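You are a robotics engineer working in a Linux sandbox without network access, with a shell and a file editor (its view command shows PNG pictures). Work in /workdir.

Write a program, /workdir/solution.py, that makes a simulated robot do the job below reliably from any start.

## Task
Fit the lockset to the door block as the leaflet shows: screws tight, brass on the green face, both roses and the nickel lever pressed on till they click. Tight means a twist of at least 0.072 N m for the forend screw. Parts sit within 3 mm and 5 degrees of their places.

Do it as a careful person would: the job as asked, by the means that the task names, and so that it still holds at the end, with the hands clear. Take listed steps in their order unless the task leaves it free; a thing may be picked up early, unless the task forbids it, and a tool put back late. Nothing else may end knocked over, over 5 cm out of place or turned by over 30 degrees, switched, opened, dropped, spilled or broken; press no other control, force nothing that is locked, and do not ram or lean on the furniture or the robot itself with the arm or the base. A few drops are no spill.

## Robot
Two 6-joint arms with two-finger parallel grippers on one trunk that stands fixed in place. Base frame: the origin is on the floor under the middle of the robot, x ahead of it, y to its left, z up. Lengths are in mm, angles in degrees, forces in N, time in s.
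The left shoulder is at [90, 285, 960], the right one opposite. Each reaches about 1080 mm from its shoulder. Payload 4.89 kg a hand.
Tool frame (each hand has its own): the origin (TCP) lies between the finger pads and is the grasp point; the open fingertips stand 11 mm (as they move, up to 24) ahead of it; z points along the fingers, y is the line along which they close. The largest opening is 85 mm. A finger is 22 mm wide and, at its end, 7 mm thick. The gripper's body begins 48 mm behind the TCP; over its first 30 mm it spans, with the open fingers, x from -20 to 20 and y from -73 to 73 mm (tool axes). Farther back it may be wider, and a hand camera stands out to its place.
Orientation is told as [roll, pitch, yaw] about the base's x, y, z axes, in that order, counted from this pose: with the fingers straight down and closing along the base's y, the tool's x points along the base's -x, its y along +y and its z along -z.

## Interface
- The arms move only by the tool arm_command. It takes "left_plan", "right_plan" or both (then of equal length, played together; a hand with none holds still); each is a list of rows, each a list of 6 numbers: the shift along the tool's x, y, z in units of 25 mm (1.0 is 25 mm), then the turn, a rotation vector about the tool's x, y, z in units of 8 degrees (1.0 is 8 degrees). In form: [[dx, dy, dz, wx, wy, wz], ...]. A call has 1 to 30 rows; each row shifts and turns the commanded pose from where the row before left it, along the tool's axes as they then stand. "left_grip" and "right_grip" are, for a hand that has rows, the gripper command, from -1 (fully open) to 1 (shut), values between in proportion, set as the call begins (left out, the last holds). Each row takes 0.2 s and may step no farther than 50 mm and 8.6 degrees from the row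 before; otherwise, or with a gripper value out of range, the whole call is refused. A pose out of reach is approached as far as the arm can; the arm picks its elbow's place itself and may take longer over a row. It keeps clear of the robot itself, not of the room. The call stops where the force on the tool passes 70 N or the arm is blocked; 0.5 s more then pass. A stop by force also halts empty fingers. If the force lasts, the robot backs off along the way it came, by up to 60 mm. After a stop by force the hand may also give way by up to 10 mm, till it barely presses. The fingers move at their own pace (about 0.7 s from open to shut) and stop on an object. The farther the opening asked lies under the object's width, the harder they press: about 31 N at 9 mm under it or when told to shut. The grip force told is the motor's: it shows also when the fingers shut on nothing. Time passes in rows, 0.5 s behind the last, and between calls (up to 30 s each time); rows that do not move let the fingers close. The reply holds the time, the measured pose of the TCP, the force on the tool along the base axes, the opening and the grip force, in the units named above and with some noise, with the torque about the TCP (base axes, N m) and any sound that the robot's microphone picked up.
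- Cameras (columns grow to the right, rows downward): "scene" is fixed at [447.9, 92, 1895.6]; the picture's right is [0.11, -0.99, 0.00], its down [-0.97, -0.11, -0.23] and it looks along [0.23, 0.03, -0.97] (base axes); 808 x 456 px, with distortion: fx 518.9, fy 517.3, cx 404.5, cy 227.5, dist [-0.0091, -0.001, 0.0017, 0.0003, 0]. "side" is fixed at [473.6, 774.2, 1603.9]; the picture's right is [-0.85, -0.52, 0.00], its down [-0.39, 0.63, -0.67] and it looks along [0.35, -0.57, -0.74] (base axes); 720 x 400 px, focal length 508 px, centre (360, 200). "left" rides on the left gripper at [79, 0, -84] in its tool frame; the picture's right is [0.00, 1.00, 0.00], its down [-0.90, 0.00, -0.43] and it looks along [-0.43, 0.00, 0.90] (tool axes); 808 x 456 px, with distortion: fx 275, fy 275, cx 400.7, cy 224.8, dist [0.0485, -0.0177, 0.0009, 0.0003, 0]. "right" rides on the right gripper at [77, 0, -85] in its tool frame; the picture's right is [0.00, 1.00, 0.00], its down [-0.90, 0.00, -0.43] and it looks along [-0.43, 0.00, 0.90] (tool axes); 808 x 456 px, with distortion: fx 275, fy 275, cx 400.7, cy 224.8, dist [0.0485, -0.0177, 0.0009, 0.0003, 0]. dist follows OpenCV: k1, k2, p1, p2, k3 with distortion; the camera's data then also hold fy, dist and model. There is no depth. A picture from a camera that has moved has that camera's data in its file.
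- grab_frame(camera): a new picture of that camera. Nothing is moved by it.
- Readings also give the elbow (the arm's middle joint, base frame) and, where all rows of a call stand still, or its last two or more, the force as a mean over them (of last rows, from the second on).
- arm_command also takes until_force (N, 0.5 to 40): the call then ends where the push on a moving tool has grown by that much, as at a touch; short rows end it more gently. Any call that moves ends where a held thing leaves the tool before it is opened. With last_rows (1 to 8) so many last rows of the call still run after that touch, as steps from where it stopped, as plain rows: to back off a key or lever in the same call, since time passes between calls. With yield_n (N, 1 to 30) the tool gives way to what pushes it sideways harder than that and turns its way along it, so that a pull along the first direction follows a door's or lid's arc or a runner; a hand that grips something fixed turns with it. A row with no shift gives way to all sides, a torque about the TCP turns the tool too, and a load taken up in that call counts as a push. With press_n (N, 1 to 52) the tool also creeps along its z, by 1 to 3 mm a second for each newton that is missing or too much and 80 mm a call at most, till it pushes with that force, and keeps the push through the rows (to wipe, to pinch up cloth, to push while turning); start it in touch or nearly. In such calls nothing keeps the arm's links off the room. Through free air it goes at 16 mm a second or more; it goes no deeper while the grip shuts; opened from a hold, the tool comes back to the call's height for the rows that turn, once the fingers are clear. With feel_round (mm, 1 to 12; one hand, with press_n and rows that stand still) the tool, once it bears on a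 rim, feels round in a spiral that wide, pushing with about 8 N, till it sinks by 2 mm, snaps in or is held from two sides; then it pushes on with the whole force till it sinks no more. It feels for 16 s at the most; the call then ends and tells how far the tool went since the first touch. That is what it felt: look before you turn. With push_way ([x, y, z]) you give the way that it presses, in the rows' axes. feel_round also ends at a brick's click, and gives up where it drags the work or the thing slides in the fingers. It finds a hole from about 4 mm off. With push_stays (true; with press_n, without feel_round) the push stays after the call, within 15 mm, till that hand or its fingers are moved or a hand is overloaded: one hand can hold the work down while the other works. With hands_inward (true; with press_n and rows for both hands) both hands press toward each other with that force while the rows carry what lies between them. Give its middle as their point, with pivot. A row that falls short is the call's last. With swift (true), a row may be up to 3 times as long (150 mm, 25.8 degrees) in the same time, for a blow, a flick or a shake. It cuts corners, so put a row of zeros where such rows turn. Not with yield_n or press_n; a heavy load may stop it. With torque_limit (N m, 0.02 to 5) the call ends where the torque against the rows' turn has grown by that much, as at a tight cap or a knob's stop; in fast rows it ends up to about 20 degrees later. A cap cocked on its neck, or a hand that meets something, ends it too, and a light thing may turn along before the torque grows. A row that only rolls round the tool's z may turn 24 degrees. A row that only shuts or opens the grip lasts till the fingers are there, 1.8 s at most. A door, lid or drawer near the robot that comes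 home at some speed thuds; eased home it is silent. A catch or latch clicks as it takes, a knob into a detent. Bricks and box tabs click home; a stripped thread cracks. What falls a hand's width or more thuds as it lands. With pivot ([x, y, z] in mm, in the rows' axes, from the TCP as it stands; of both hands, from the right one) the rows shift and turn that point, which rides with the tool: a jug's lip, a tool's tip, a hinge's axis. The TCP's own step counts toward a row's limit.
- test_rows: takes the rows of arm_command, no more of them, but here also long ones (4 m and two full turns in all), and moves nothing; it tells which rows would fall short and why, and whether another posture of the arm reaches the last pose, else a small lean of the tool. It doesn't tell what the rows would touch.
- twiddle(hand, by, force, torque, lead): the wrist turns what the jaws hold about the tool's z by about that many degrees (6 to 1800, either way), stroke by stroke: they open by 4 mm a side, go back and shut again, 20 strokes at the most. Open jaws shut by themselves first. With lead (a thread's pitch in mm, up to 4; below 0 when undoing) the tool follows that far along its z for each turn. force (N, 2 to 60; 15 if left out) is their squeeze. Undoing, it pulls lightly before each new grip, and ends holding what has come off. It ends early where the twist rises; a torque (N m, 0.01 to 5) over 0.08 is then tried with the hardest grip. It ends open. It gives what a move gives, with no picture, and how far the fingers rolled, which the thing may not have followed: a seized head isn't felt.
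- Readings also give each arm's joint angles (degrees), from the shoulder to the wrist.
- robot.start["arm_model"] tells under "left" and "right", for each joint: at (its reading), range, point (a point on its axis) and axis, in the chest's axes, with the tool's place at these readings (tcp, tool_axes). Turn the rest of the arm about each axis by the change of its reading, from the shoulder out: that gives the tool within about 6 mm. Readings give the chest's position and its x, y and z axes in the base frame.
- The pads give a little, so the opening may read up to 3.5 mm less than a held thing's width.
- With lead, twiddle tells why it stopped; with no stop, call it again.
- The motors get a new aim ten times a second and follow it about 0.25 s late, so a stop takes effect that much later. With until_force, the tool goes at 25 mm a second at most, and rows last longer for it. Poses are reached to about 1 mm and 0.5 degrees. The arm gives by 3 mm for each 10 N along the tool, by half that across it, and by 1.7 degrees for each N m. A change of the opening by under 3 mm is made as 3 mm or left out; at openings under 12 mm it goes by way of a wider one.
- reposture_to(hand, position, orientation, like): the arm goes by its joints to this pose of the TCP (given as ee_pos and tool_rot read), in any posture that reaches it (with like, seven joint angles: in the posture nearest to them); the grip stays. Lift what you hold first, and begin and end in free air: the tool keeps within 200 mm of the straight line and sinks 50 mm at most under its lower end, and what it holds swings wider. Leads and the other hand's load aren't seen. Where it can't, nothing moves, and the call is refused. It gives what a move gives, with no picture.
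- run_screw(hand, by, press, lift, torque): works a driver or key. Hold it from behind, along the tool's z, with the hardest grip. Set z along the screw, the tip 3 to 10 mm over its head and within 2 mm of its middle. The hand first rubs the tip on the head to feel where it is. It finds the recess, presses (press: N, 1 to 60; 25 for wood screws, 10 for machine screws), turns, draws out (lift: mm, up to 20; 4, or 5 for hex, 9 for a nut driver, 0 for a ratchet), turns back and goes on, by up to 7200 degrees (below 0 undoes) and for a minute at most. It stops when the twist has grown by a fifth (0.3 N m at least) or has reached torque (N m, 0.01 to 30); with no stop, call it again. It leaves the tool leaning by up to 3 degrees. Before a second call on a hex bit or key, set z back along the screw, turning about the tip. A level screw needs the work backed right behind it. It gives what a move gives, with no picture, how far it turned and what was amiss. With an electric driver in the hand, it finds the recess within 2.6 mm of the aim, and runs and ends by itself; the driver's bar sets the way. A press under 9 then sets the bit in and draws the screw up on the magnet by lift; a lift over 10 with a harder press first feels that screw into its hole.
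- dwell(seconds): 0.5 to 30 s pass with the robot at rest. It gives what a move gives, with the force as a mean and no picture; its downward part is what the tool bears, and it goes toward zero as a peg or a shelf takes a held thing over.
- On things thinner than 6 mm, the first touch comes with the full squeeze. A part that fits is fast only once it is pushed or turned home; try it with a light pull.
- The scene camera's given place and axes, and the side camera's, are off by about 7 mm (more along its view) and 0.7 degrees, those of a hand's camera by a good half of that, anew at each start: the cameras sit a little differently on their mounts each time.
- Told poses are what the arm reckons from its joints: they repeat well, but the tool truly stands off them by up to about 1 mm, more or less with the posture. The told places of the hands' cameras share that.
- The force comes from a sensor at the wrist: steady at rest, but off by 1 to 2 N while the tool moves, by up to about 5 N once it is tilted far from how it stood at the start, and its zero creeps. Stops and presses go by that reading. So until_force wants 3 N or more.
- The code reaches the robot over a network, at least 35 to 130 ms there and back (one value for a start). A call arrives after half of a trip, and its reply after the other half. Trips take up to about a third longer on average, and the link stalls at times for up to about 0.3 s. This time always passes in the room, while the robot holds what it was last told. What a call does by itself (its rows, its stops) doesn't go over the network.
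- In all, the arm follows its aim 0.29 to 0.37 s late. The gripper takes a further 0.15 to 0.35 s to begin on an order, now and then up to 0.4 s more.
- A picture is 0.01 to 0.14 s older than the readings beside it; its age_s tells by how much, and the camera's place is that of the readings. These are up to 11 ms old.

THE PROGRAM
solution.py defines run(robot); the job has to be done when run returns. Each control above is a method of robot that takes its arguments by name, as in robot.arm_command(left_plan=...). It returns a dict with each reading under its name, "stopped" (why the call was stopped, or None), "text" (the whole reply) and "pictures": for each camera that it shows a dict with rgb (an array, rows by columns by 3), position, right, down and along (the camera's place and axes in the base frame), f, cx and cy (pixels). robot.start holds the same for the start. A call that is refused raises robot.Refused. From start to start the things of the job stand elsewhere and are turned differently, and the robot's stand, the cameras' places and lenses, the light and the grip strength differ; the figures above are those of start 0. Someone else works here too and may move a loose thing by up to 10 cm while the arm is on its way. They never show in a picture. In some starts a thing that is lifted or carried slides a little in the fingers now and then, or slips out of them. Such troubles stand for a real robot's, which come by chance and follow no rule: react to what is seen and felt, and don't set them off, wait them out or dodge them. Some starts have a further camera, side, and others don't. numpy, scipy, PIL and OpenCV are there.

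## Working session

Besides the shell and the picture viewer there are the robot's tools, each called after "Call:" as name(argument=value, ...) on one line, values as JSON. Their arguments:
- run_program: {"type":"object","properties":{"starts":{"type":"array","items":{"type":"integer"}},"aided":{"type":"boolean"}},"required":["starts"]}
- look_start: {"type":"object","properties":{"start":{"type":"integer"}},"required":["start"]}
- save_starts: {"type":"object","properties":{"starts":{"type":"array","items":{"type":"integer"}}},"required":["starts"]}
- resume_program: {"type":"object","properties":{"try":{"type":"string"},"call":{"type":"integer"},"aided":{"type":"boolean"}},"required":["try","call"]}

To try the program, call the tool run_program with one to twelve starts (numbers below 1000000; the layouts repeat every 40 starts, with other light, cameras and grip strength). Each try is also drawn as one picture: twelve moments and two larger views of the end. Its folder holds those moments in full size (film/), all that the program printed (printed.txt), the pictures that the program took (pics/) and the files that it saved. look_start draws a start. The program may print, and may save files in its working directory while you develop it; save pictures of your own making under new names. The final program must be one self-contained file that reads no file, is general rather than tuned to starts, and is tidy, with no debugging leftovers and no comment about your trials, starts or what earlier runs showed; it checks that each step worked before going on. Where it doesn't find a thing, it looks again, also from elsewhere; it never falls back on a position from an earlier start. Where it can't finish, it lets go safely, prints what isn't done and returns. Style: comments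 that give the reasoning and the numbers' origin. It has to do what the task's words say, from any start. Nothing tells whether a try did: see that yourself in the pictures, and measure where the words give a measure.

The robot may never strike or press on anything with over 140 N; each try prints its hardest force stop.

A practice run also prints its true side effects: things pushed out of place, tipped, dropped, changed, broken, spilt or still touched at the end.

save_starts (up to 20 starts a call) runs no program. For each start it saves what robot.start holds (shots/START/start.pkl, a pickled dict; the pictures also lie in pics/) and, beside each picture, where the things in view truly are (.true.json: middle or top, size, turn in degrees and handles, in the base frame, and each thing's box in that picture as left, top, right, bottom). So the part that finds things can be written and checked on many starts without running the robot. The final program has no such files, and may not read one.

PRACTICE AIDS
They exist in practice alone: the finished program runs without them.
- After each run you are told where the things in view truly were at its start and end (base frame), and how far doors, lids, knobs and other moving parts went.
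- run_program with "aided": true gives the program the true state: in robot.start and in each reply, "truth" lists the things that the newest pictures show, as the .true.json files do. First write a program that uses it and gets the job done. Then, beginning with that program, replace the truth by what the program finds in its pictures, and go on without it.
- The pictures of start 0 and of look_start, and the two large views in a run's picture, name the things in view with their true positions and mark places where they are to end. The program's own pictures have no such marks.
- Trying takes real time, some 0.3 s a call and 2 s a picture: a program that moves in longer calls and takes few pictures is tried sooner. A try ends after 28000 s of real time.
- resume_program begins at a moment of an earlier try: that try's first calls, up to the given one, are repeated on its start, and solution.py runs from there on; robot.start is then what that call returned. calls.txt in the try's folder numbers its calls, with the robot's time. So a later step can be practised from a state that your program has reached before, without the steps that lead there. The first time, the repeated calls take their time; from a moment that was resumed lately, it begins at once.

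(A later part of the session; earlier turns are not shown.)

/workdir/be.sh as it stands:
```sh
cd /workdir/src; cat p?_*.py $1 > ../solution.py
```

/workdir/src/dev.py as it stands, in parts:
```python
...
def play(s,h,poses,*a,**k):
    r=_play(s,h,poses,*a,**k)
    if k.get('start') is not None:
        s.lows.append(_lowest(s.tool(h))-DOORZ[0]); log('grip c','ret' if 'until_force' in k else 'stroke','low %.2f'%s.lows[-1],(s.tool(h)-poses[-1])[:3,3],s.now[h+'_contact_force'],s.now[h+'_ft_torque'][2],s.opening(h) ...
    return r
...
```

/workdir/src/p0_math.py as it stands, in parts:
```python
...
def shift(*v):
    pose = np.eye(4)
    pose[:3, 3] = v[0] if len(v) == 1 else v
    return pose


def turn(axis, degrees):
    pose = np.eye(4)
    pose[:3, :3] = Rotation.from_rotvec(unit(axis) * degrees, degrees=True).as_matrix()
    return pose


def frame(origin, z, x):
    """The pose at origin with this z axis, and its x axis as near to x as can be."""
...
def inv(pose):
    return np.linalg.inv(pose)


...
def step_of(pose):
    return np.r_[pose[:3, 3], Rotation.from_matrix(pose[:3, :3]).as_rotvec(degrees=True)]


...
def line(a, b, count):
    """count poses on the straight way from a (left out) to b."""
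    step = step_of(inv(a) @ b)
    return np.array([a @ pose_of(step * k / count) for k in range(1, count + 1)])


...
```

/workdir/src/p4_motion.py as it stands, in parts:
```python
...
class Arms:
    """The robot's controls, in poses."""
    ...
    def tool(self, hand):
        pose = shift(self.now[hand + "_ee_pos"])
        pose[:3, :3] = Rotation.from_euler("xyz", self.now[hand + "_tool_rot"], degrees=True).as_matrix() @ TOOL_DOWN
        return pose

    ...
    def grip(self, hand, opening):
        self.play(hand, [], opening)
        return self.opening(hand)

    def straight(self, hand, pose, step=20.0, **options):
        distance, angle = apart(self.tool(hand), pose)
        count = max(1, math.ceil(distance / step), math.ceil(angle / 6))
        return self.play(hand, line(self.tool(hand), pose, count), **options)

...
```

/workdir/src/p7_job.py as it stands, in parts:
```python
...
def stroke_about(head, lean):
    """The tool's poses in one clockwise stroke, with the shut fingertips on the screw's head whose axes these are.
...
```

```bash
cd /workdir; grep 'grip c' runs/061_start23/log.txt | sed -E 's/ +/ /g; s/grip c //' | awk '$1<266' | cut -d' ' -f3- | paste - - | cut -c1-150; awk '$1>=335 && $1<=378' runs/061_start23/log.txt | grep 'grip c'| sed -E 's/ +/ /g; s/grip c //' | cut -d' ' -f3- | paste - - | cut -c1-150
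```

```text
319 ret low 0.76 [-0.5 0. -0. ] [0.2, -0.4, 0.5] 0.0 14.0	323 stroke low 0.48 [-0.3 0.3 -0.3] [0.5, -1.3, 1.2] 0.02 8.7
327 ret low 0.84 [ 0.1 -0. 0.1] [0.1, -0.5, 0.7] 0.0 13.7	331 stroke low 0.56 [-0.2 0.5 -0.2] [0.1, 2.5, 1.1] 0.0 8.7
336 ret low 0.60 [ 0.4 -0.1 -0.2] [-0.3, -0.3, 0.6] -0.02 13.7	340 stroke low 0.22 [-0.1 0.6 -0.5] [-0.3, 1.8, 1.0] 0.03 8.7
344 ret low 0.37 [ 0. -0.8 -0.4] [0.1, -0.1, 0.8] -0.01 13.7	348 stroke low 1.08 [-0.6 0.5 0.4] [-3.9, 1.6, 1.4] 0.01 8.7
353 ret low 0.91 [ 0.5 -0.7 0.2] [0.0, -0.2, 0.4] -0.01 14.0	356 stroke low 0.86 [-0.1 0.5 0.1] [-3.7, 2.8, 1.1] 0.03 8.7
362 ret low 0.36 [ 0.7 -0.9 -0.4] [0.0, -0.5, 0.5] 0.0 13.7	366 stroke low 0.04 [ 0. 0.3 -0.7] [-2.7, 2.7, 0.8] 0.01 8.7
370 ret low 1.03 [ 0.6 -0.7 0.3] [0.4, -0.2, 0.5] -0.01 13.7	374 stroke low 0.77 [0.2 0.4 0. ] [-3.7, 1.8, 0.7] 0.02 9.2
379 ret low 0.81 [ 1. -1.5 0.1] [0.3, -0.5, 0.5] -0.02 14.0	383 stroke low 0.48 [-0.1 0.4 -0.3] [-2.6, 1.6, 1.2] -0.01 8.7
388 ret low 0.38 [ 0.6 -0.7 -0.3] [0.3, -0.4, 0.5] 0.0 13.7	392 stroke low 0.21 [ 0.9 -0.3 -0.5] [-0.1, 2.2, 0.7] 0.01 8.7
396 ret low 0.39 [ 1.4 -0.8 -0.3] [-0.1, -0.4, 0.2] -0.01 14.0	400 stroke low 0.23 [ 0.8 0. -0.5] [-3.0, 3.4, 0.9] 0.02 8.7
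405 ret low 0.41 [ 1.4 -1.4 -0.3] [0.0, -0.4, 0.2] -0.01 14.0	410 stroke low 0.23 [ 0.7 -0.1 -0.5] [-2.8, 3.2, 0.8] 0.02 8.7
415 ret low 0.70 [ 1.9 -1.4 -0.1] [0.4, 0.0, 0.3] -0.01 14.0	419 stroke low 0.11 [ 1. -0.3 -0.6] [-2.7, 3.9, 0.9] 0.02 8.7
424 ret low 0.33 [ 2. -1.9 -0.4] [0.3, -0.5, 0.4] 0.0 13.7	428 stroke low 0.07 [ 1.2 -0.4 -0.7] [-3.6, 3.2, 0.8] 0.03 9.2
434 ret low 0.54 [ 1.4 -1.6 -0.2] [0.5, -0.2, 0.4] -0.01 13.7	438 stroke low 0.48 [ 1.2 -0.5 -0.3] [-3.8, 0.8, 0.6] 0.03 9.2
443 ret low 0.13 [ 2.1 -1.4 -0.6] [0.1, -0.3, 1.2] -0.01 14.0	447 stroke low 0.05 [ 1.4 -0.6 -0.7] [-3.1, 1.8, 1.2] 0.01 9.2
452 ret low 0.28 [ 2.1 -2.1 -0.5] [0.3, -0.4, 0.7] -0.01 13.7	456 stroke low 0.07 [ 0.7 -0.7 -0.7] [-3.0, 3.6, 0.8] 0.01 8.7
460 ret low 0.28 [ 2.1 -2.3 -0.4] [0.0, -0.6, 0.5] -0.02 13.7	465 stroke low 0.08 [ 1.4 -0.8 -0.7] [-3.5, 1.8, 0.8] 0.03 8.7
469 ret low 0.11 [ 1.8 -2. -0.6] [0.3, -0.8, 0.5] 0.0 14.0	473 stroke low -0.05 [ 1.3 -1. -0.8] [-3.4, 2.5, 1.2] 0.02 8.7
478 ret low 0.19 [ 2.5 -1.4 -0.5] [0.0, -0.3, 0.2] -0.01 13.7	483 stroke low 0.12 [ 1.4 -0.5 -0.6] [-3.2, 2.7, 0.9] 0.03 8.7
488 ret low 0.27 [ 2.7 -2.4 -0.5] [0.1, -0.6, 1.0] -0.01 13.7	491 stroke low 0.18 [ 1.4 -0.9 -0.6] [-3.5, 2.6, 1.8] 0.04 8.7
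497 ret low 0.20 [ 2.5 -2.7 -0.5] [-0.1, -0.7, 1.0] -0.01 13.7	501 stroke low 0.16 [ 1.5 -1. -0.6] [-3.4, 3.1, 1.5] 0.02 8.7
506 ret low 0.13 [ 2.3 -2.6 -0.6] [-0.1, -0.4, 1.3] -0.01 14.0	509 stroke low 0.17 [ 1.6 -1.2 -0.6] [-2.7, 3.0, 1.2] 0.03 8.7
515 ret low 0.14 [ 2.9 -2.7 -0.6] [0.0, -0.8, 1.5] -0.01 13.7	520 stroke low 0.24 [ 1.6 -1.2 -0.5] [-4.0, 2.1, 1.0] 0.03 8.7
525 ret low 0.33 [ 3.4 -2.9 -0.4] [0.0, -0.8, 1.4] -0.02 14.3	529 stroke low 0.04 [ 2.1 -0.9 -0.7] [-2.4, 3.6, 1.2] 0.04 8.7
534 ret low 0.00 [ 3.4 -2.4 -0.7] [0.1, -1.2, 1.5] 0.0 13.7	537 stroke low 0.08 [ 2.7 -1.2 -0.7] [-2.3, 2.9, 1.1] 0.03 8.7
542 ret low -0.03 [ 3.5 -2.5 -0.7] [1.1, 0.3, 3.5] -0.02 13.7	546 stroke low 0.02 [ 2.7 -1.2 -0.7] [-3.1, 3.0, 1.8] 0.02 8.7
551 ret low 0.01 [ 3.5 -2.4 -0.7] [-0.9, -0.5, 3.9] 0.0 14.8	556 stroke low -0.05 [ 2.2 -1.3 -0.8] [-4.9, 2.4, 2.5] 0.06 8.7
560 ret low 0.08 [ 3.8 -3. -0.6] [1.0, 0.5, 4.4] -0.02 13.7	564 stroke low 0.18 [ 2. -1.4 -0.6] [-4.3, 2.2, 3.2] 0.05 8.7
570 ret low 0.19 [ 3.4 -2.9 -0.5] [1.4, 0.2, 3.8] -0.02 13.7	574 stroke low 0.12 [ 2.2 -1.6 -0.6] [-1.4, 2.4, 3.3] 0.05 8.7
579 ret low 0.21 [ 3.7 -3.2 -0.5] [0.5, 0.2, 3.6] -0.03 13.7	584 stroke low 0.11 [ 2.2 -1.5 -0.6] [-4.2, 1.9, 4.7] 0.06 8.7
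589 ret low 0.21 [ 3.8 -3.5 -0.5] [0.6, 0.6, 4.2] -0.03 13.7	594 stroke low 0.13 [ 2.5 -1.6 -0.6] [-1.2, 2.9, 4.8] 0.06 8.7
599 ret low 0.11 [ 3.9 -3.2 -0.6] [1.1, 0.5, 3.9] -0.03 14.3	604 stroke low 0.18 [ 2.6 -1.7 -0.6] [-1.7, 3.2, 4.5] 0.03 8.7
609 ret low 0.27 [ 4. -3.8 -0.5] [0.8, -0.1, 3.7] -0.03 13.7	613 stroke low 0.15 [ 2.5 -1.8 -0.6] [-4.4, 4.0, 4.4] 0.06 8.7
618 ret low 0.14 [ 4.7 -4.4 -0.6] [0.9, 0.0, 4.2] 0.01 14.3	623 stroke low 0.28 [ 3.1 -2.3 -0.5] [1.2, -2.0, 2.3] 0.04 8.7
752 ret low 0.30 [ 0.4 -0.4 -0.1] [0.9, 0.3, 0.1] -0.03 14.0	756 stroke low 0.29 [-0. 0.7 -0.1] [1.4, 0.9, 0.4] -0.01 8.7
760 ret low 0.49 [-0.2 0.4 0.1] [0.6, 0.2, 0.3] -0.03 13.7	764 stroke low -0.00 [-0.2 0.6 -0.4] [2.6, -1.0, 0.6] -0.01 8.7
768 ret low 1.01 [-0.3 0.2 0.6] [0.7, 0.7, 0.2] -0.02 13.7	772 stroke low 0.51 [-0.2 0.6 0.1] [4.9, 0.7, 0.1] 0.0 8.7
777 ret low 0.13 [-0.9 0.8 -0.2] [0.8, 0.7, 0.1] -0.02 13.7	780 stroke low -0.08 [-0.5 1.2 -0.4] [3.3, 1.9, 0.4] 0.0 8.7
785 ret low 0.37 [-1.4 0.6 0. ] [1.0, 0.4, 0.5] -0.03 13.7	789 stroke low 0.17 [-1.4 1.8 -0.2] [3.4, 2.3, 0.8] 0.02 8.7
793 ret low 0.67 [-2. 0.5 0.3] [0.5, 0.3, 0.4] -0.03 13.7	797 stroke low 0.58 [-1.6 2.1 0.2] [5.6, 4.2, 0.4] 0.04 8.7
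802 ret low 0.09 [-2.2 0.9 -0.3] [0.3, 0.2, 0.0] -0.01 13.7	806 stroke low -0.16 [-2.1 2.4 -0.5] [5.6, 4.5, 0.5] 0.04 8.7
811 ret low 0.37 [-3. 0.6 0. ] [0.7, 0.2, 0.2] -0.04 13.7	815 stroke low 0.22 [-2.8 2.9 -0.1] [4.7, 5.9, -0.1] 0.04 8.7
819 ret low 0.23 [-3.4 0.5 -0.1] [0.5, 0.2, 0.3] -0.04 13.7	824 stroke low 0.35 [-3.1 3.5 0. ] [5.4, 5.7, 0.1] 0.04 8.7
829 ret low 0.40 [-3.4 0.5 0.1] [0.6, 0.6, 0.0] -0.03 13.7	833 stroke low 0.04 [-3.5 4. -0.3] [0.9, 0.6, 0.7] -0.02 8.7
```

```bash
cd /workdir; cat > src/e_h.py <<'E'

np.set_printoptions(precision=2,suppress=True,linewidth=220)
def run(robot):
    b=Arms(robot); h='right'
    H=frame((600,-150,1050),-Z,-X)
    for lean in (4.5,):
        S=stroke_about(H,lean)
        for name,a,c,g in (('plain',{},{},0),('until',dict(until_force=15),{},0),('torque',{},dict(torque_limit=0.5),0),('grip',{},{},1),('all',dict(until_force=15),dict(torque_limit=0.5),1)):
            b.straight(h,S[4],opening=14); b.straight(h,S[4]); sent=b.tool(h); out=[]
            for k in range(7):
                b.play(h,line(sent,S[0],11),start=sent,**a); e0=(b.tool(h)-S[0])[:3,3]
                if g: b.grip(h,8)
                b.play(h,S[1:],start=S[0],**c); sent=S[-1]; e1=(b.tool(h)-S[-1])[:3,3]
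                if g: b.grip(h,14)
                out.append(np.r_[e0,e1])
            print(name); print(np.array(out)[[0,1,3,6]].round(1).tolist(), 'z',np.array(out)[:,[2,5]].ravel())
    T=b.tool(h); b.play(h,[shift(0.1*k,0,0)@T for k in range(1,30)]); print('0.1 rows',(b.tool(h)-T)[:3,3])
    T=b.tool(h); r=[]
    for k in range(24):
        b.play(h,[shift(0,0,0.2)@b.tool(h)]); r.append(b.tool(h)[2,3])
    print('up',np.array(r)); r=[]
    for k in range(24):
        b.play(h,[shift(0,0,-0.2)@b.tool(h)]); r.append(b.tool(h)[2,3])
    print('down',np.array(r)); r=[]
    for k in range(24):
        b.play(h,[shift(0.7,0.3,0)@b.tool(h)]); r.append(b.tool(h)[2,3])
    print('side',np.array(r)); r=[]
    for k in range(16):
        b.play(h,[b.tool(h)@turn(Z,4)]); r.append(b.tool(h)[2,3])
    print('roll',np.array(r))
E
sh be.sh e_h.py
```

```text
(no output)
```

Call:
run_program(starts=[23], aided=true)

```text
start 23: the program ran to its end; ended at 341 s after 197 calls; force stops 0; side effects: none; picture: runs/062_start23/film.png
truly, at the start (base frame, mm): mortise lock middle [920.0, 152.0, 780.0], turned -83.0 degrees; brass lever middle [753.0, 251.0, 729.0], turned -1.0 degrees; thumbturn cylinder middle [810.0, -224.0, 757.0], turned 134.0 degrees; forend screw middle [995.0, -45.0, 723.0], turned -39.0 degrees; forend screw middle [699.0, 80.0, 723.0], turned -162.0 degrees; brass rose middle [876.0, 338.0, 725.0], turned 48.0 degrees; nickel rose middle [820.0, -130.0, 725.0], turned 134.0 degrees; nickel lever middle [748.0, -400.0, 729.0], turned -117.0 degrees
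truly, at the end (base frame, mm): mortise lock middle [920.0, 152.0, 780.0], turned -83.0 degrees; brass lever middle [753.0, 251.0, 729.0], turned -1.0 degrees; thumbturn cylinder middle [810.0, -224.0, 757.0], turned 134.0 degrees; forend screw middle [995.0, -45.0, 723.0], turned -39.0 degrees; forend screw middle [699.0, 80.0, 723.0], turned -162.0 degrees; brass rose middle [876.0, 338.0, 725.0], turned 48.0 degrees; nickel rose middle [820.0, -130.0, 725.0], turned 134.0 degrees; nickel lever middle [748.0, -400.0, 729.0], turned -117.0 degrees; drilled block middle [730.0, -200.0, 729.0], turned -90.0 degrees; electric cross screwdriver middle [972.0, -274.0, 879.0], turned -80.0 degrees; way bar (green end pushed in: it drives in; red: o middle [967.0, -275.0, 828.0], slid to 5.0 (shut -5.0, open 5.0)
truly, parts that move: way bar (green end pushed in: it drives in; red: o slides from -5 (shut) to 5 (open) mm: 5 at the start, 5 to 5 on the way, 5 at the end
plain
[[0.4, 0.0, -0.8, 0.8, -0.8, -0.5], [0.7, 0.0, -0.5, 0.6, -0.3, -0.6], [1.5, 0.3, -1.0, 1.7, -0.2, -0.6], [2.6, -0.1, -1.1, 3.1, -0.8, -0.3]] z [-0.84 -0.54 -0.54 -0.64 -0.74 -0.84 -1.04 -0.64 -1.34 -0.44 -0.64 -0.14 -1.14 -0.34]
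until
[[0.6, -0.4, -0.1, 1.0, -0.6, -0.4], [0.5, -0.5, -0.3, 1.0, -0.5, -0.2], [1.5, -0.3, -0.6, 1.9, -0.3, -0.6], [2.9, -0.5, -0.6, 3.0, -0.7, -0.4]] z [-0.14 -0.44 -0.34 -0.24 -0.14 -0.34 -0.64 -0.64 -0.34 -0.14 -0.44 -0.24 -0.64 -0.44]
torque
[[0.4, -0.7, -0.0, 0.7, -1.1, 0.5], [0.6, -0.7, -0.1, 0.7, -0.8, 0.4], [1.8, -1.0, 0.1, 1.3, -0.6, -0.2], [3.1, -1.0, -0.2, 2.9, -1.2, -0.0]] z [-0.04  0.46 -0.14  0.36 -0.04 -0.34  0.06 -0.24 -0.64 -0.24 -0.04  0.06 -0.24 -0.04]
grip
[[0.2, 0.3, 0.1, 0.7, 0.3, 0.3], [0.6, 0.8, 0.1, 0.7, -0.2, 0.2], [1.6, 0.5, -0.3, 1.8, -0.2, 0.6], [3.2, 0.2, -0.2, 3.0, 0.5, 0.2]] z [ 0.06  0.26  0.06  0.16 -0.24  0.06 -0.34  0.56 -0.04  0.16 -0.24  0.16 -0.24  0.16]
all
[[0.5, -0.4, 0.1, 0.7, -0.4, 0.5], [1.1, -0.5, 0.3, 1.5, -0.1, 0.5], [1.7, -0.1, 0.1, 1.6, -0.1, 0.3], [2.8, -0.7, -0.0, 3.2, -0.8, 0.4]] z [ 0.06  0.46  0.26  0.46  0.16  0.36  0.06  0.26  0.26  0.26  0.36  0.66 -0.04  0.36]
0.1 rows [3.9 1.4 0. ]
up [1074.6 1074.6 1074.6 1074.6 1075.9 1075.8 1075.8 1075.8 1075.8 1076.8 1076.7 1076.7 1076.7 1076.7 1077.9 1077.8 1077.8 1077.8 1077.8 1078.8 1078.8 1078.8 1078.8 1078.8]
down [1078.8 1078.8 1078.8 1078.8 1078.8 1077.5 1077.6 1077.6 1077.6 1077.6 1076.7 1076.7 1076.7 1076.7 1076.7 1075.8 1075.8 1075.8 1075.8 1075.8 1074.7 1074.7 1074.7 1074.7]
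side [1074.9 1074.9 1074.8 1075.  1074.8 1074.9 1074.8 1074.7 1074.7 1074.7 1074.8 1074.8 1074.8 1074.8 1074.7 1074.9 1074.7 1074.8 1074.9 1074.6 1074.7 1074.8 1074.6 1074.7]
roll [1074.8 1074.7 1074.8 1074.8 1074.9 1074.9 1074.9 1074.8 1075.4 1075.4 1075.6 1075.3 1075.3 1075.1 1075.2 1075.3]
```

```bash
cd /workdir; cat > src/e_h.py <<'E'

np.set_printoptions(precision=1,suppress=True,linewidth=220)
def run(robot):
    b=Arms(robot); h='right'
    H=frame((600,-150,1050),-Z,-X)
    for r,lean,n in ((0,0,11),(0,8,11),(5,0,11),(50,0,11),(50,0,22),(5,0,8)):
        S=np.array([H@turn(Z,a)@shift(-r,0,0)@turn(Y,-lean) for a in np.linspace(-32,32,9)])
        b.straight(h,S[4],opening=14); b.straight(h,S[4]); sent=b.tool(h); out=[]
        for k in range(7):
            b.play(h,line(sent,S[0],n),start=sent); e0=(b.tool(h)-S[0])[:3,3]
            b.play(h,S[1:],start=S[0]); sent=S[-1]; e1=(b.tool(h)-S[-1])[:3,3]
            out.append(np.r_[e0,e1])
        print(r,lean,n,np.array(out)[[0,1,3,6]].round(1).tolist(), 'z',np.array(out)[:,[2,5]].ravel())
    b.straight(h,H); b.straight(h,H); T=b.tool(h)
    G=shift(-100,-250,0)@T@turn(Z,60); b.play(h,line(T,G,8),still=3); print('long',step_of(inv(G)@b.tool(h)))
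    T=b.tool(h); b.play(h,line(T,H,8),still=3); print('back',step_of(inv(H)@b.tool(h)))
    b.straight(h,H); T=b.tool(h)
    for k in range(14):
        b.play(h,[b.tool(h)@turn(Z,4)]); print('roll',b.tool(h)[:3,3],b.now['right_tool_rot'],b.now['right_joint angles'])
    print(b.now['text'])
E
sh be.sh e_h.py
```

```text
(no output)
```

Call:
run_program(starts=[23], aided=true)

```text
start 23: the program ran to its end; ended at 286 s after 115 calls; force stops 0; side effects: none; picture: runs/063_start23/film.png
truly, at the start (base frame, mm): mortise lock middle [920.0, 152.0, 780.0], turned -83.0 degrees; brass lever middle [753.0, 251.0, 729.0], turned -1.0 degrees; thumbturn cylinder middle [810.0, -224.0, 757.0], turned 134.0 degrees; forend screw middle [995.0, -45.0, 723.0], turned -39.0 degrees; forend screw middle [699.0, 80.0, 723.0], turned -162.0 degrees; brass rose middle [876.0, 338.0, 725.0], turned 48.0 degrees; nickel rose middle [820.0, -130.0, 725.0], turned 134.0 degrees; nickel lever middle [748.0, -400.0, 729.0], turned -117.0 degrees
truly, at the end (base frame, mm): mortise lock middle [920.0, 152.0, 780.0], turned -83.0 degrees; brass lever middle [753.0, 251.0, 729.0], turned -1.0 degrees; thumbturn cylinder middle [810.0, -224.0, 757.0], turned 134.0 degrees; forend screw middle [995.0, -45.0, 723.0], turned -39.0 degrees; forend screw middle [699.0, 80.0, 723.0], turned -162.0 degrees; brass rose middle [876.0, 338.0, 725.0], turned 48.0 degrees; nickel rose middle [820.0, -130.0, 725.0], turned 134.0 degrees; nickel lever middle [748.0, -400.0, 729.0], turned -117.0 degrees; drilled block middle [730.0, -200.0, 729.0], turned -90.0 degrees; electric cross screwdriver middle [972.0, -274.0, 879.0], turned -80.0 degrees;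 way bar (green end pushed in: it drives in; red: o middle [967.0, -275.0, 828.0], slid to 5.0 (shut -5.0, open 5.0)
truly, parts that move: way bar (green end pushed in: it drives in; red: o slides from -5 (shut) to 5 (open) mm: 5 at the start, 5 to 5 on the way, 5 at the end; electric cross screwdriver shaft turns from 0 (shut) to 360 (open) degrees: -0 at the start, -0 to -0 on the way, -0 at the end
 0.5, -1.7, -0.6], [-0.1, -1.2, -0.4, -0.0, -1.7, -0.9], [-0.8, -1.3, -0.4, -0.2, -1.5, -0.3], [-1.4, -1.0, -0.2, -1.1, -2.3, -0.3]] z [-0.4 -0.6 -0.4 -0.9 -0.6 -0.4 -0.4 -0.3 -0.7 -0.6 -0.4 -0.7 -0.2 -0.3]
5 0 8 [[-0.1, -0.2, -0.1, 0.6, -0.9, -0.3], [0.5, -0.3, 0.1, 0.6, -0.2, 0.1], [0.9, -0.0, 0.0, 1.0, -0.1, -0.1], [1.5, 0.4, 0.3, 2.8, 0.4, 0.3]] z [-0.1 -0.3  0.1  0.1  0.1 -0.1  0.  -0.1  0.   0.3  0.4  0.1  0.3  0.3]
long [-0.6 -0.1 -0.3  0.3 -0.  -0.2]
back [-0.5 -0.2 -0.5 -0.2  0.  -0.1]
roll [ 599.5 -149.9 1050.3] [-0.2, 0.0, -4.1] [13.8, 14.3, 0.0, 87.4, 101.7, 90.2, 17.9]
roll [ 599.5 -149.8 1050.2] [-0.2, 0.0, -8.3] [13.8, 14.3, 0.0, 87.4, 101.7, 90.2, 22.1]
roll [ 599.5 -149.8 1050.2] [-0.2, 0.0, -12.0] [13.8, 14.3, 0.0, 87.4, 101.6, 90.2, 25.8]
roll [ 599.5 -149.8 1050.1] [-0.2, 0.0, -15.9] [13.8, 14.3, 0.0, 87.4, 101.6, 90.2, 29.7]
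roll [ 599.5 -149.8 1050.1] [-0.2, 0.0, -19.9] [13.8, 14.3, 0.0, 87.4, 101.6, 90.2, 33.7]
roll [ 599.5 -149.8 1050.1] [-0.2, 0.0, -24.1] [13.8, 14.3, 0.0, 87.4, 101.6, 90.2, 37.9]
roll [ 599.6 -149.8 1050. ] [-0.2, 0.0, -28.0] [13.8, 14.3, 0.0, 87.4, 101.6, 90.2, 41.8]
roll [ 599.6 -149.8 1050. ] [-0.2, 0.0, -31.9] [13.8, 14.3, 0.0, 87.4, 101.6, 90.2, 45.7]
roll [ 599.6 -149.8 1050. ] [-0.2, 0.0, -35.9] [13.8, 14.3, 0.0, 87.4, 101.6, 90.2, 49.7]
roll [ 599.6 -149.9 1050. ] [-0.2, 0.0, -39.9] [13.8, 14.4, 0.0, 87.3, 101.5, 90.2, 53.7]
roll [ 599.6 -149.8 1049.9] [-0.2, 0.0, -43.9] [13.8, 14.4, 0.0, 87.3, 101.5, 90.2, 57.7]
roll [ 599.8 -149.9 1049.6] [0.0, -0.2, -48.1] [13.8, 14.3, 0.0, 87.5, 101.9, 90.2, 61.9]
roll [ 599.8 -149.9 1049.6] [0.0, -0.2, -51.9] [13.8, 14.3, 0.0, 87.5, 101.9, 90.2, 65.7]
roll [ 599.8 -149.9 1049.6] [0.0, -0.2, -55.9] [13.8, 14.3, 0.0, 87.5, 101.8, 90.2, 69.7]
time: 286.1
left_ee_pos: [518.0, 214.6, 1151.3]
left_tool_rot: [0.0, 0.0, 0.0]
left_contact_force: [-0.1, -0.6, -0.1]
left_ft_torque: [0.08, -0.02, 0.01]
left_opening: 85.1
left_grip_force: 0.1
left_joint angles: [8.7, -1.1, 0.0, 89.9, 88.8, 90.0, 8.7]
left_elbow: [51.1, 414.1, 1385.1]
right_ee_pos: [599.8, -149.9, 1049.6]
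right_tool_rot: [0.0, -0.2, -55.9]
right_contact_force: [0.5, 0.3, 0.4]
right_ft_torque: [-0.05, 0.06, -0.02]
right_opening: 14.3
right_grip_force: 0.2
right_joint angles: [13.8, 14.3, 0.0, 87.5, 101.8, 90.2, 69.7]
right_elbow: [160.1, -388.1, 1371.9]
right joints allow a turn about the tool's z of: [100.0, -240.0]
chest position: [-0.1, -0.1, 960.0]
chest axes: [[1.0, 0.0, 0.0], [0.0, 1.0, 0.0], [0.0, 0.0, 1.0]]
```

```bash
cd /workdir; head -6 runs/063_start23/printed.txt; head -c 1500 runs/063_start23/calls.txt
```

```text
0 0 11 [[-0.1, -0.6, -0.2, -0.1, -0.4, -0.3], [-0.1, -0.3, -0.3, -0.2, -0.4, -0.3], [-0.2, -0.4, -0.4, -0.3, -0.5, -0.4], [-0.2, -0.6, -0.4, -0.3, -0.6, -0.5]] z [-0.2 -0.3 -0.3 -0.3 -0.4 -0.4 -0.4 -0.4 -0.5 -0.4 -0.4 -0.4 -0.4 -0.5]
0 8 11 [[-0.6, -0.5, 0.1, -0.3, -0.5, 0.1], [-0.5, -1.3, -0.1, 0.0, -0.8, 0.0], [-0.2, -0.9, -0.1, 0.0, -0.8, 0.1], [0.3, -0.7, -0.3, 0.4, -0.7, 0.0]] z [ 0.1  0.1 -0.1  0.  -0.1  0.1 -0.1  0.1  0.2 -0.7 -0.2  0.5 -0.3  0. ]
5 0 11 [[-0.0, -0.3, -0.1, 0.7, -0.1, -0.3], [0.3, -0.1, 0.4, 1.0, 0.2, 0.3], [0.4, 0.5, 0.3, 1.0, 0.2, 0.5], [1.4, 1.3, -0.4, 2.0, 1.0, -0.4]] z [-0.1 -0.3  0.4  0.3 -0.3  0.1  0.3  0.5 -0.1  0.4  0.4  0.1 -0.4 -0.4]
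50 0 11 [[0.2, 0.2, -0.3, 0.2, 0.1, -0.2], [0.5, -0.5, -0.5, -0.2, -0.5, -0.7], [-0.3, -1.2, -0.7, -0.1, -1.1, -0.2], [-0.2, -1.4, -0.3, -0.3, -1.8, -0.3]] z [-0.3 -0.2 -0.5 -0.7 -0.5 -0.2 -0.7 -0.2 -0.3 -0.4 -0.5 -0.1 -0.3 -0.3]
50 0 22 [[0.3, -0.9, -0.4, 0.5, -1.7, -0.6], [-0.1, -1.2, -0.4, -0.0, -1.7, -0.9], [-0.8, -1.3, -0.4, -0.2, -1.5, -0.3], [-1.4, -1.0, -0.2, -1.1, -2.3, -0.3]] z [-0.4 -0.6 -0.4 -0.9 -0.6 -0.4 -0.4 -0.3 -0.7 -0.6 -0.4 -0.7 -0.2 -0.3]
5 0 8 [[-0.1, -0.2, -0.1, 0.6, -0.9, -0.3], [0.5, -0.3, 0.1, 0.6, -0.2, 0.1], [0.9, -0.0, 0.0, 1.0, -0.1, -0.1], [1.5, 0.4, 0.3, 2.8, 0.4, 0.3]] z [-0.1 -0.3  0.1  0.1  0.1 -0.1  0.  -0.1  0.   0.3  0.4  0.1  0.3  0.3]
1 2.5 s arm_command
2 3.5 s arm_command
3 6.6 s arm_command
4 9.0 s arm_command
5 12.1 s arm_command
6 14.5 s arm_command
7 17.6 s arm_command
8 20.0 s arm_command
9 23.1 s arm_command
10 25.5 s arm_command
11 28.6 s arm_command
12 31.0 s arm_command
13 34.1 s arm_command
14 36.5 s arm_command
15 39.6 s arm_command
16 42.0 s arm_command
17 44.1 s arm_command
18 45.1 s arm_command
19 48.2 s arm_command
20 50.6 s arm_command
21 53.6 s arm_command
22 56.1 s arm_command
23 59.2 s arm_command
24 61.6 s arm_command
25 64.7 s arm_command
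26 67.1 s arm_command
27 70.4 s arm_command
28 72.8 s arm_command
29 75.9 s arm_command
30 78.3 s arm_command
31 81.3 s arm_command
32 83.8 s arm_command
33 85.8 s arm_command
34 86.9 s arm_command
35 90.0 s arm_command
36 92.4 s arm_command
37 95.5 s arm_command
38 97.9 s arm_command
39 101.0 s arm_command
40 103.4 s arm_command
41 106.5 s arm_command
42 108.9 s arm_command
43 112.0 s arm_command
44 114.4 s arm_command
45 117.5 s arm_command
46 119.9 s arm_command
47 123.0 s arm_command
48 125.4 s arm_command
49 127.5 s arm_command
50 128.5 s arm_command
51 131.5 s arm_command
52 134.0 s arm_command
53 137.1 s arm_command
54 139.5 s arm_command
55 142.6 s arm_command
56 145.0 s arm_command
57 148.1 s arm_command
58 150.5 s arm_command
59 153.6 s arm_command
60 156.0 s arm_command
61 159.1 s arm_command
62 161.5 s arm_command
63 164.6 s arm_command
64 167.0 s arm_command
65 169.1 s arm_command
66 170.1 s arm_command
67 175.4 s arm_command
68 177.8 s
```

```bash
cd /workdir; cat > src/e_h.py <<'E'

np.set_printoptions(precision=1,suppress=True,linewidth=220)
def run(robot):
    b=Arms(robot); h='right'
    H=frame((600,-150,1050),-Z,-X)
    b.straight(h,H,opening=14); b.straight(h,H)
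    def rel(*v,**k): b.play(h,[shift(*x)@b.tool(h) for x in v],**k); return b.tool(h)[:3,3]
    for up,down in ((2.2,2.0),(5.2,5.0),(1.7,1.5),(20.2,20)):
        r=[]
        for k in range(7): a=rel((0,0,up))[2]; r.append((a,rel((0,0,-down))[2]))
        print(up,np.array(r).T-1050)
    print('onecall',np.array([rel((0,0,4.2),(0,0,.2),still=2)[2] for k in range(7)])-1050)
    print('oblique',np.array([rel((3,2,2.2),(0,0,.2),still=2) for k in range(7)]).T-H[:3,3:])
    print('x',np.array([(rel((3.2,0,0)),rel((-3,0,0)))[1] for k in range(7)]).T-H[:3,3:])
    r=[]
    for k in range(8):
        T=b.tool(h); b.play(h,[T@turn(Y,0.3)]); r.append(np.r_[b.tool(h)[:3,3]-H[:3,3],b.now['right_tool_rot']])
    print('tilt',np.array(r).T)
E
sh be.sh e_h.py
```

```text
(no output)
```

Call:
run_program(starts=[23], aided=true)

```text
start 23: the program ran to its end; ended at 106 s after 94 calls; force stops 0; side effects: none; picture: runs/064_start23/film.png
truly, at the start (base frame, mm): mortise lock middle [920.0, 152.0, 780.0], turned -83.0 degrees; brass lever middle [753.0, 251.0, 729.0], turned -1.0 degrees; thumbturn cylinder middle [810.0, -224.0, 757.0], turned 134.0 degrees; forend screw middle [995.0, -45.0, 723.0], turned -39.0 degrees; forend screw middle [699.0, 80.0, 723.0], turned -162.0 degrees; brass rose middle [876.0, 338.0, 725.0], turned 48.0 degrees; nickel rose middle [820.0, -130.0, 725.0], turned 134.0 degrees; nickel lever middle [748.0, -400.0, 729.0], turned -117.0 degrees
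truly, at the end (base frame, mm): mortise lock middle [920.0, 152.0, 780.0], turned -83.0 degrees; brass lever middle [753.0, 251.0, 729.0], turned -1.0 degrees; thumbturn cylinder middle [810.0, -224.0, 757.0], turned 134.0 degrees; forend screw middle [699.0, 80.0, 723.0], turned -162.0 degrees; brass rose middle [876.0, 338.0, 725.0], turned 48.0 degrees; nickel rose middle [820.0, -130.0, 725.0], turned 134.0 degrees; nickel lever middle [748.0, -400.0, 729.0], turned -117.0 degrees; drilled block middle [730.0, -200.0, 729.0], turned -90.0 degrees; electric cross screwdriver middle [972.0, -274.0, 879.0], turned -80.0 degrees
truly, parts that move: way bar (green end pushed in: it drives in; red: o slides from -5 (shut) to 5 (open) mm: 5 at the start, 5 to 5 on the way, 5 at the end
2.2 [[ 1.6  1.6  2.9  2.6  2.6  3.5  3.5]
 [-0.4  0.5  0.4  0.5  0.1  1.4  1.4]]
5.2 [[6.5 6.5 7.  7.2 7.1 7.  7.5]
 [0.8 1.9 1.2 2.3 2.7 2.1 3. ]]
1.7 [[3.9 4.  5.  5.1 4.9 4.7 5.9]
 [2.8 2.7 3.  3.7 3.7 3.8 3.4]]
20.2 [[24.4 24.8 24.7 25.2 24.9 26.  25.5]
 [ 4.2  4.1  4.5  5.1  5.   5.7  5.5]]
onecall [5.2 5.5 5.7 5.9 6.  7.  7.3]
oblique [[-0.1 -0.3  0.3  0.   0.1  0.   0.2]
 [-0.6 -0.5 -0.3 -0.2 -0.4 -0.5 -0.3]
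 [ 6.9  7.1  7.4  7.7  8.   8.1  8.2]]
x [[ 0.3 -0.4  1.1  0.6  1.4  1.4  1.6]
 [-0.2 -0.4 -0.4 -0.5 -0.4 -0.3 -0.3]
 [ 8.1  8.1  7.9  8.6  8.5  8.   8. ]]
tilt [[ 1.6  1.5  1.5  1.5  1.6  1.6  1.6  1.2]
 [-0.3 -0.2 -0.3 -0.3 -0.3 -0.3 -0.3 -0.4]
 [ 7.9  8.   8.1  8.2  8.3  8.2  8.2  8.2]
 [ 0.   0.   0.   0.  -0.1 -0.1 -0.1 -0.1]
 [-0.1  0.4  0.9  0.9  1.4  1.4  1.9  2.4]
 [ 0.   0.   0.   0.   0.   0.   0.   0. ]]
```

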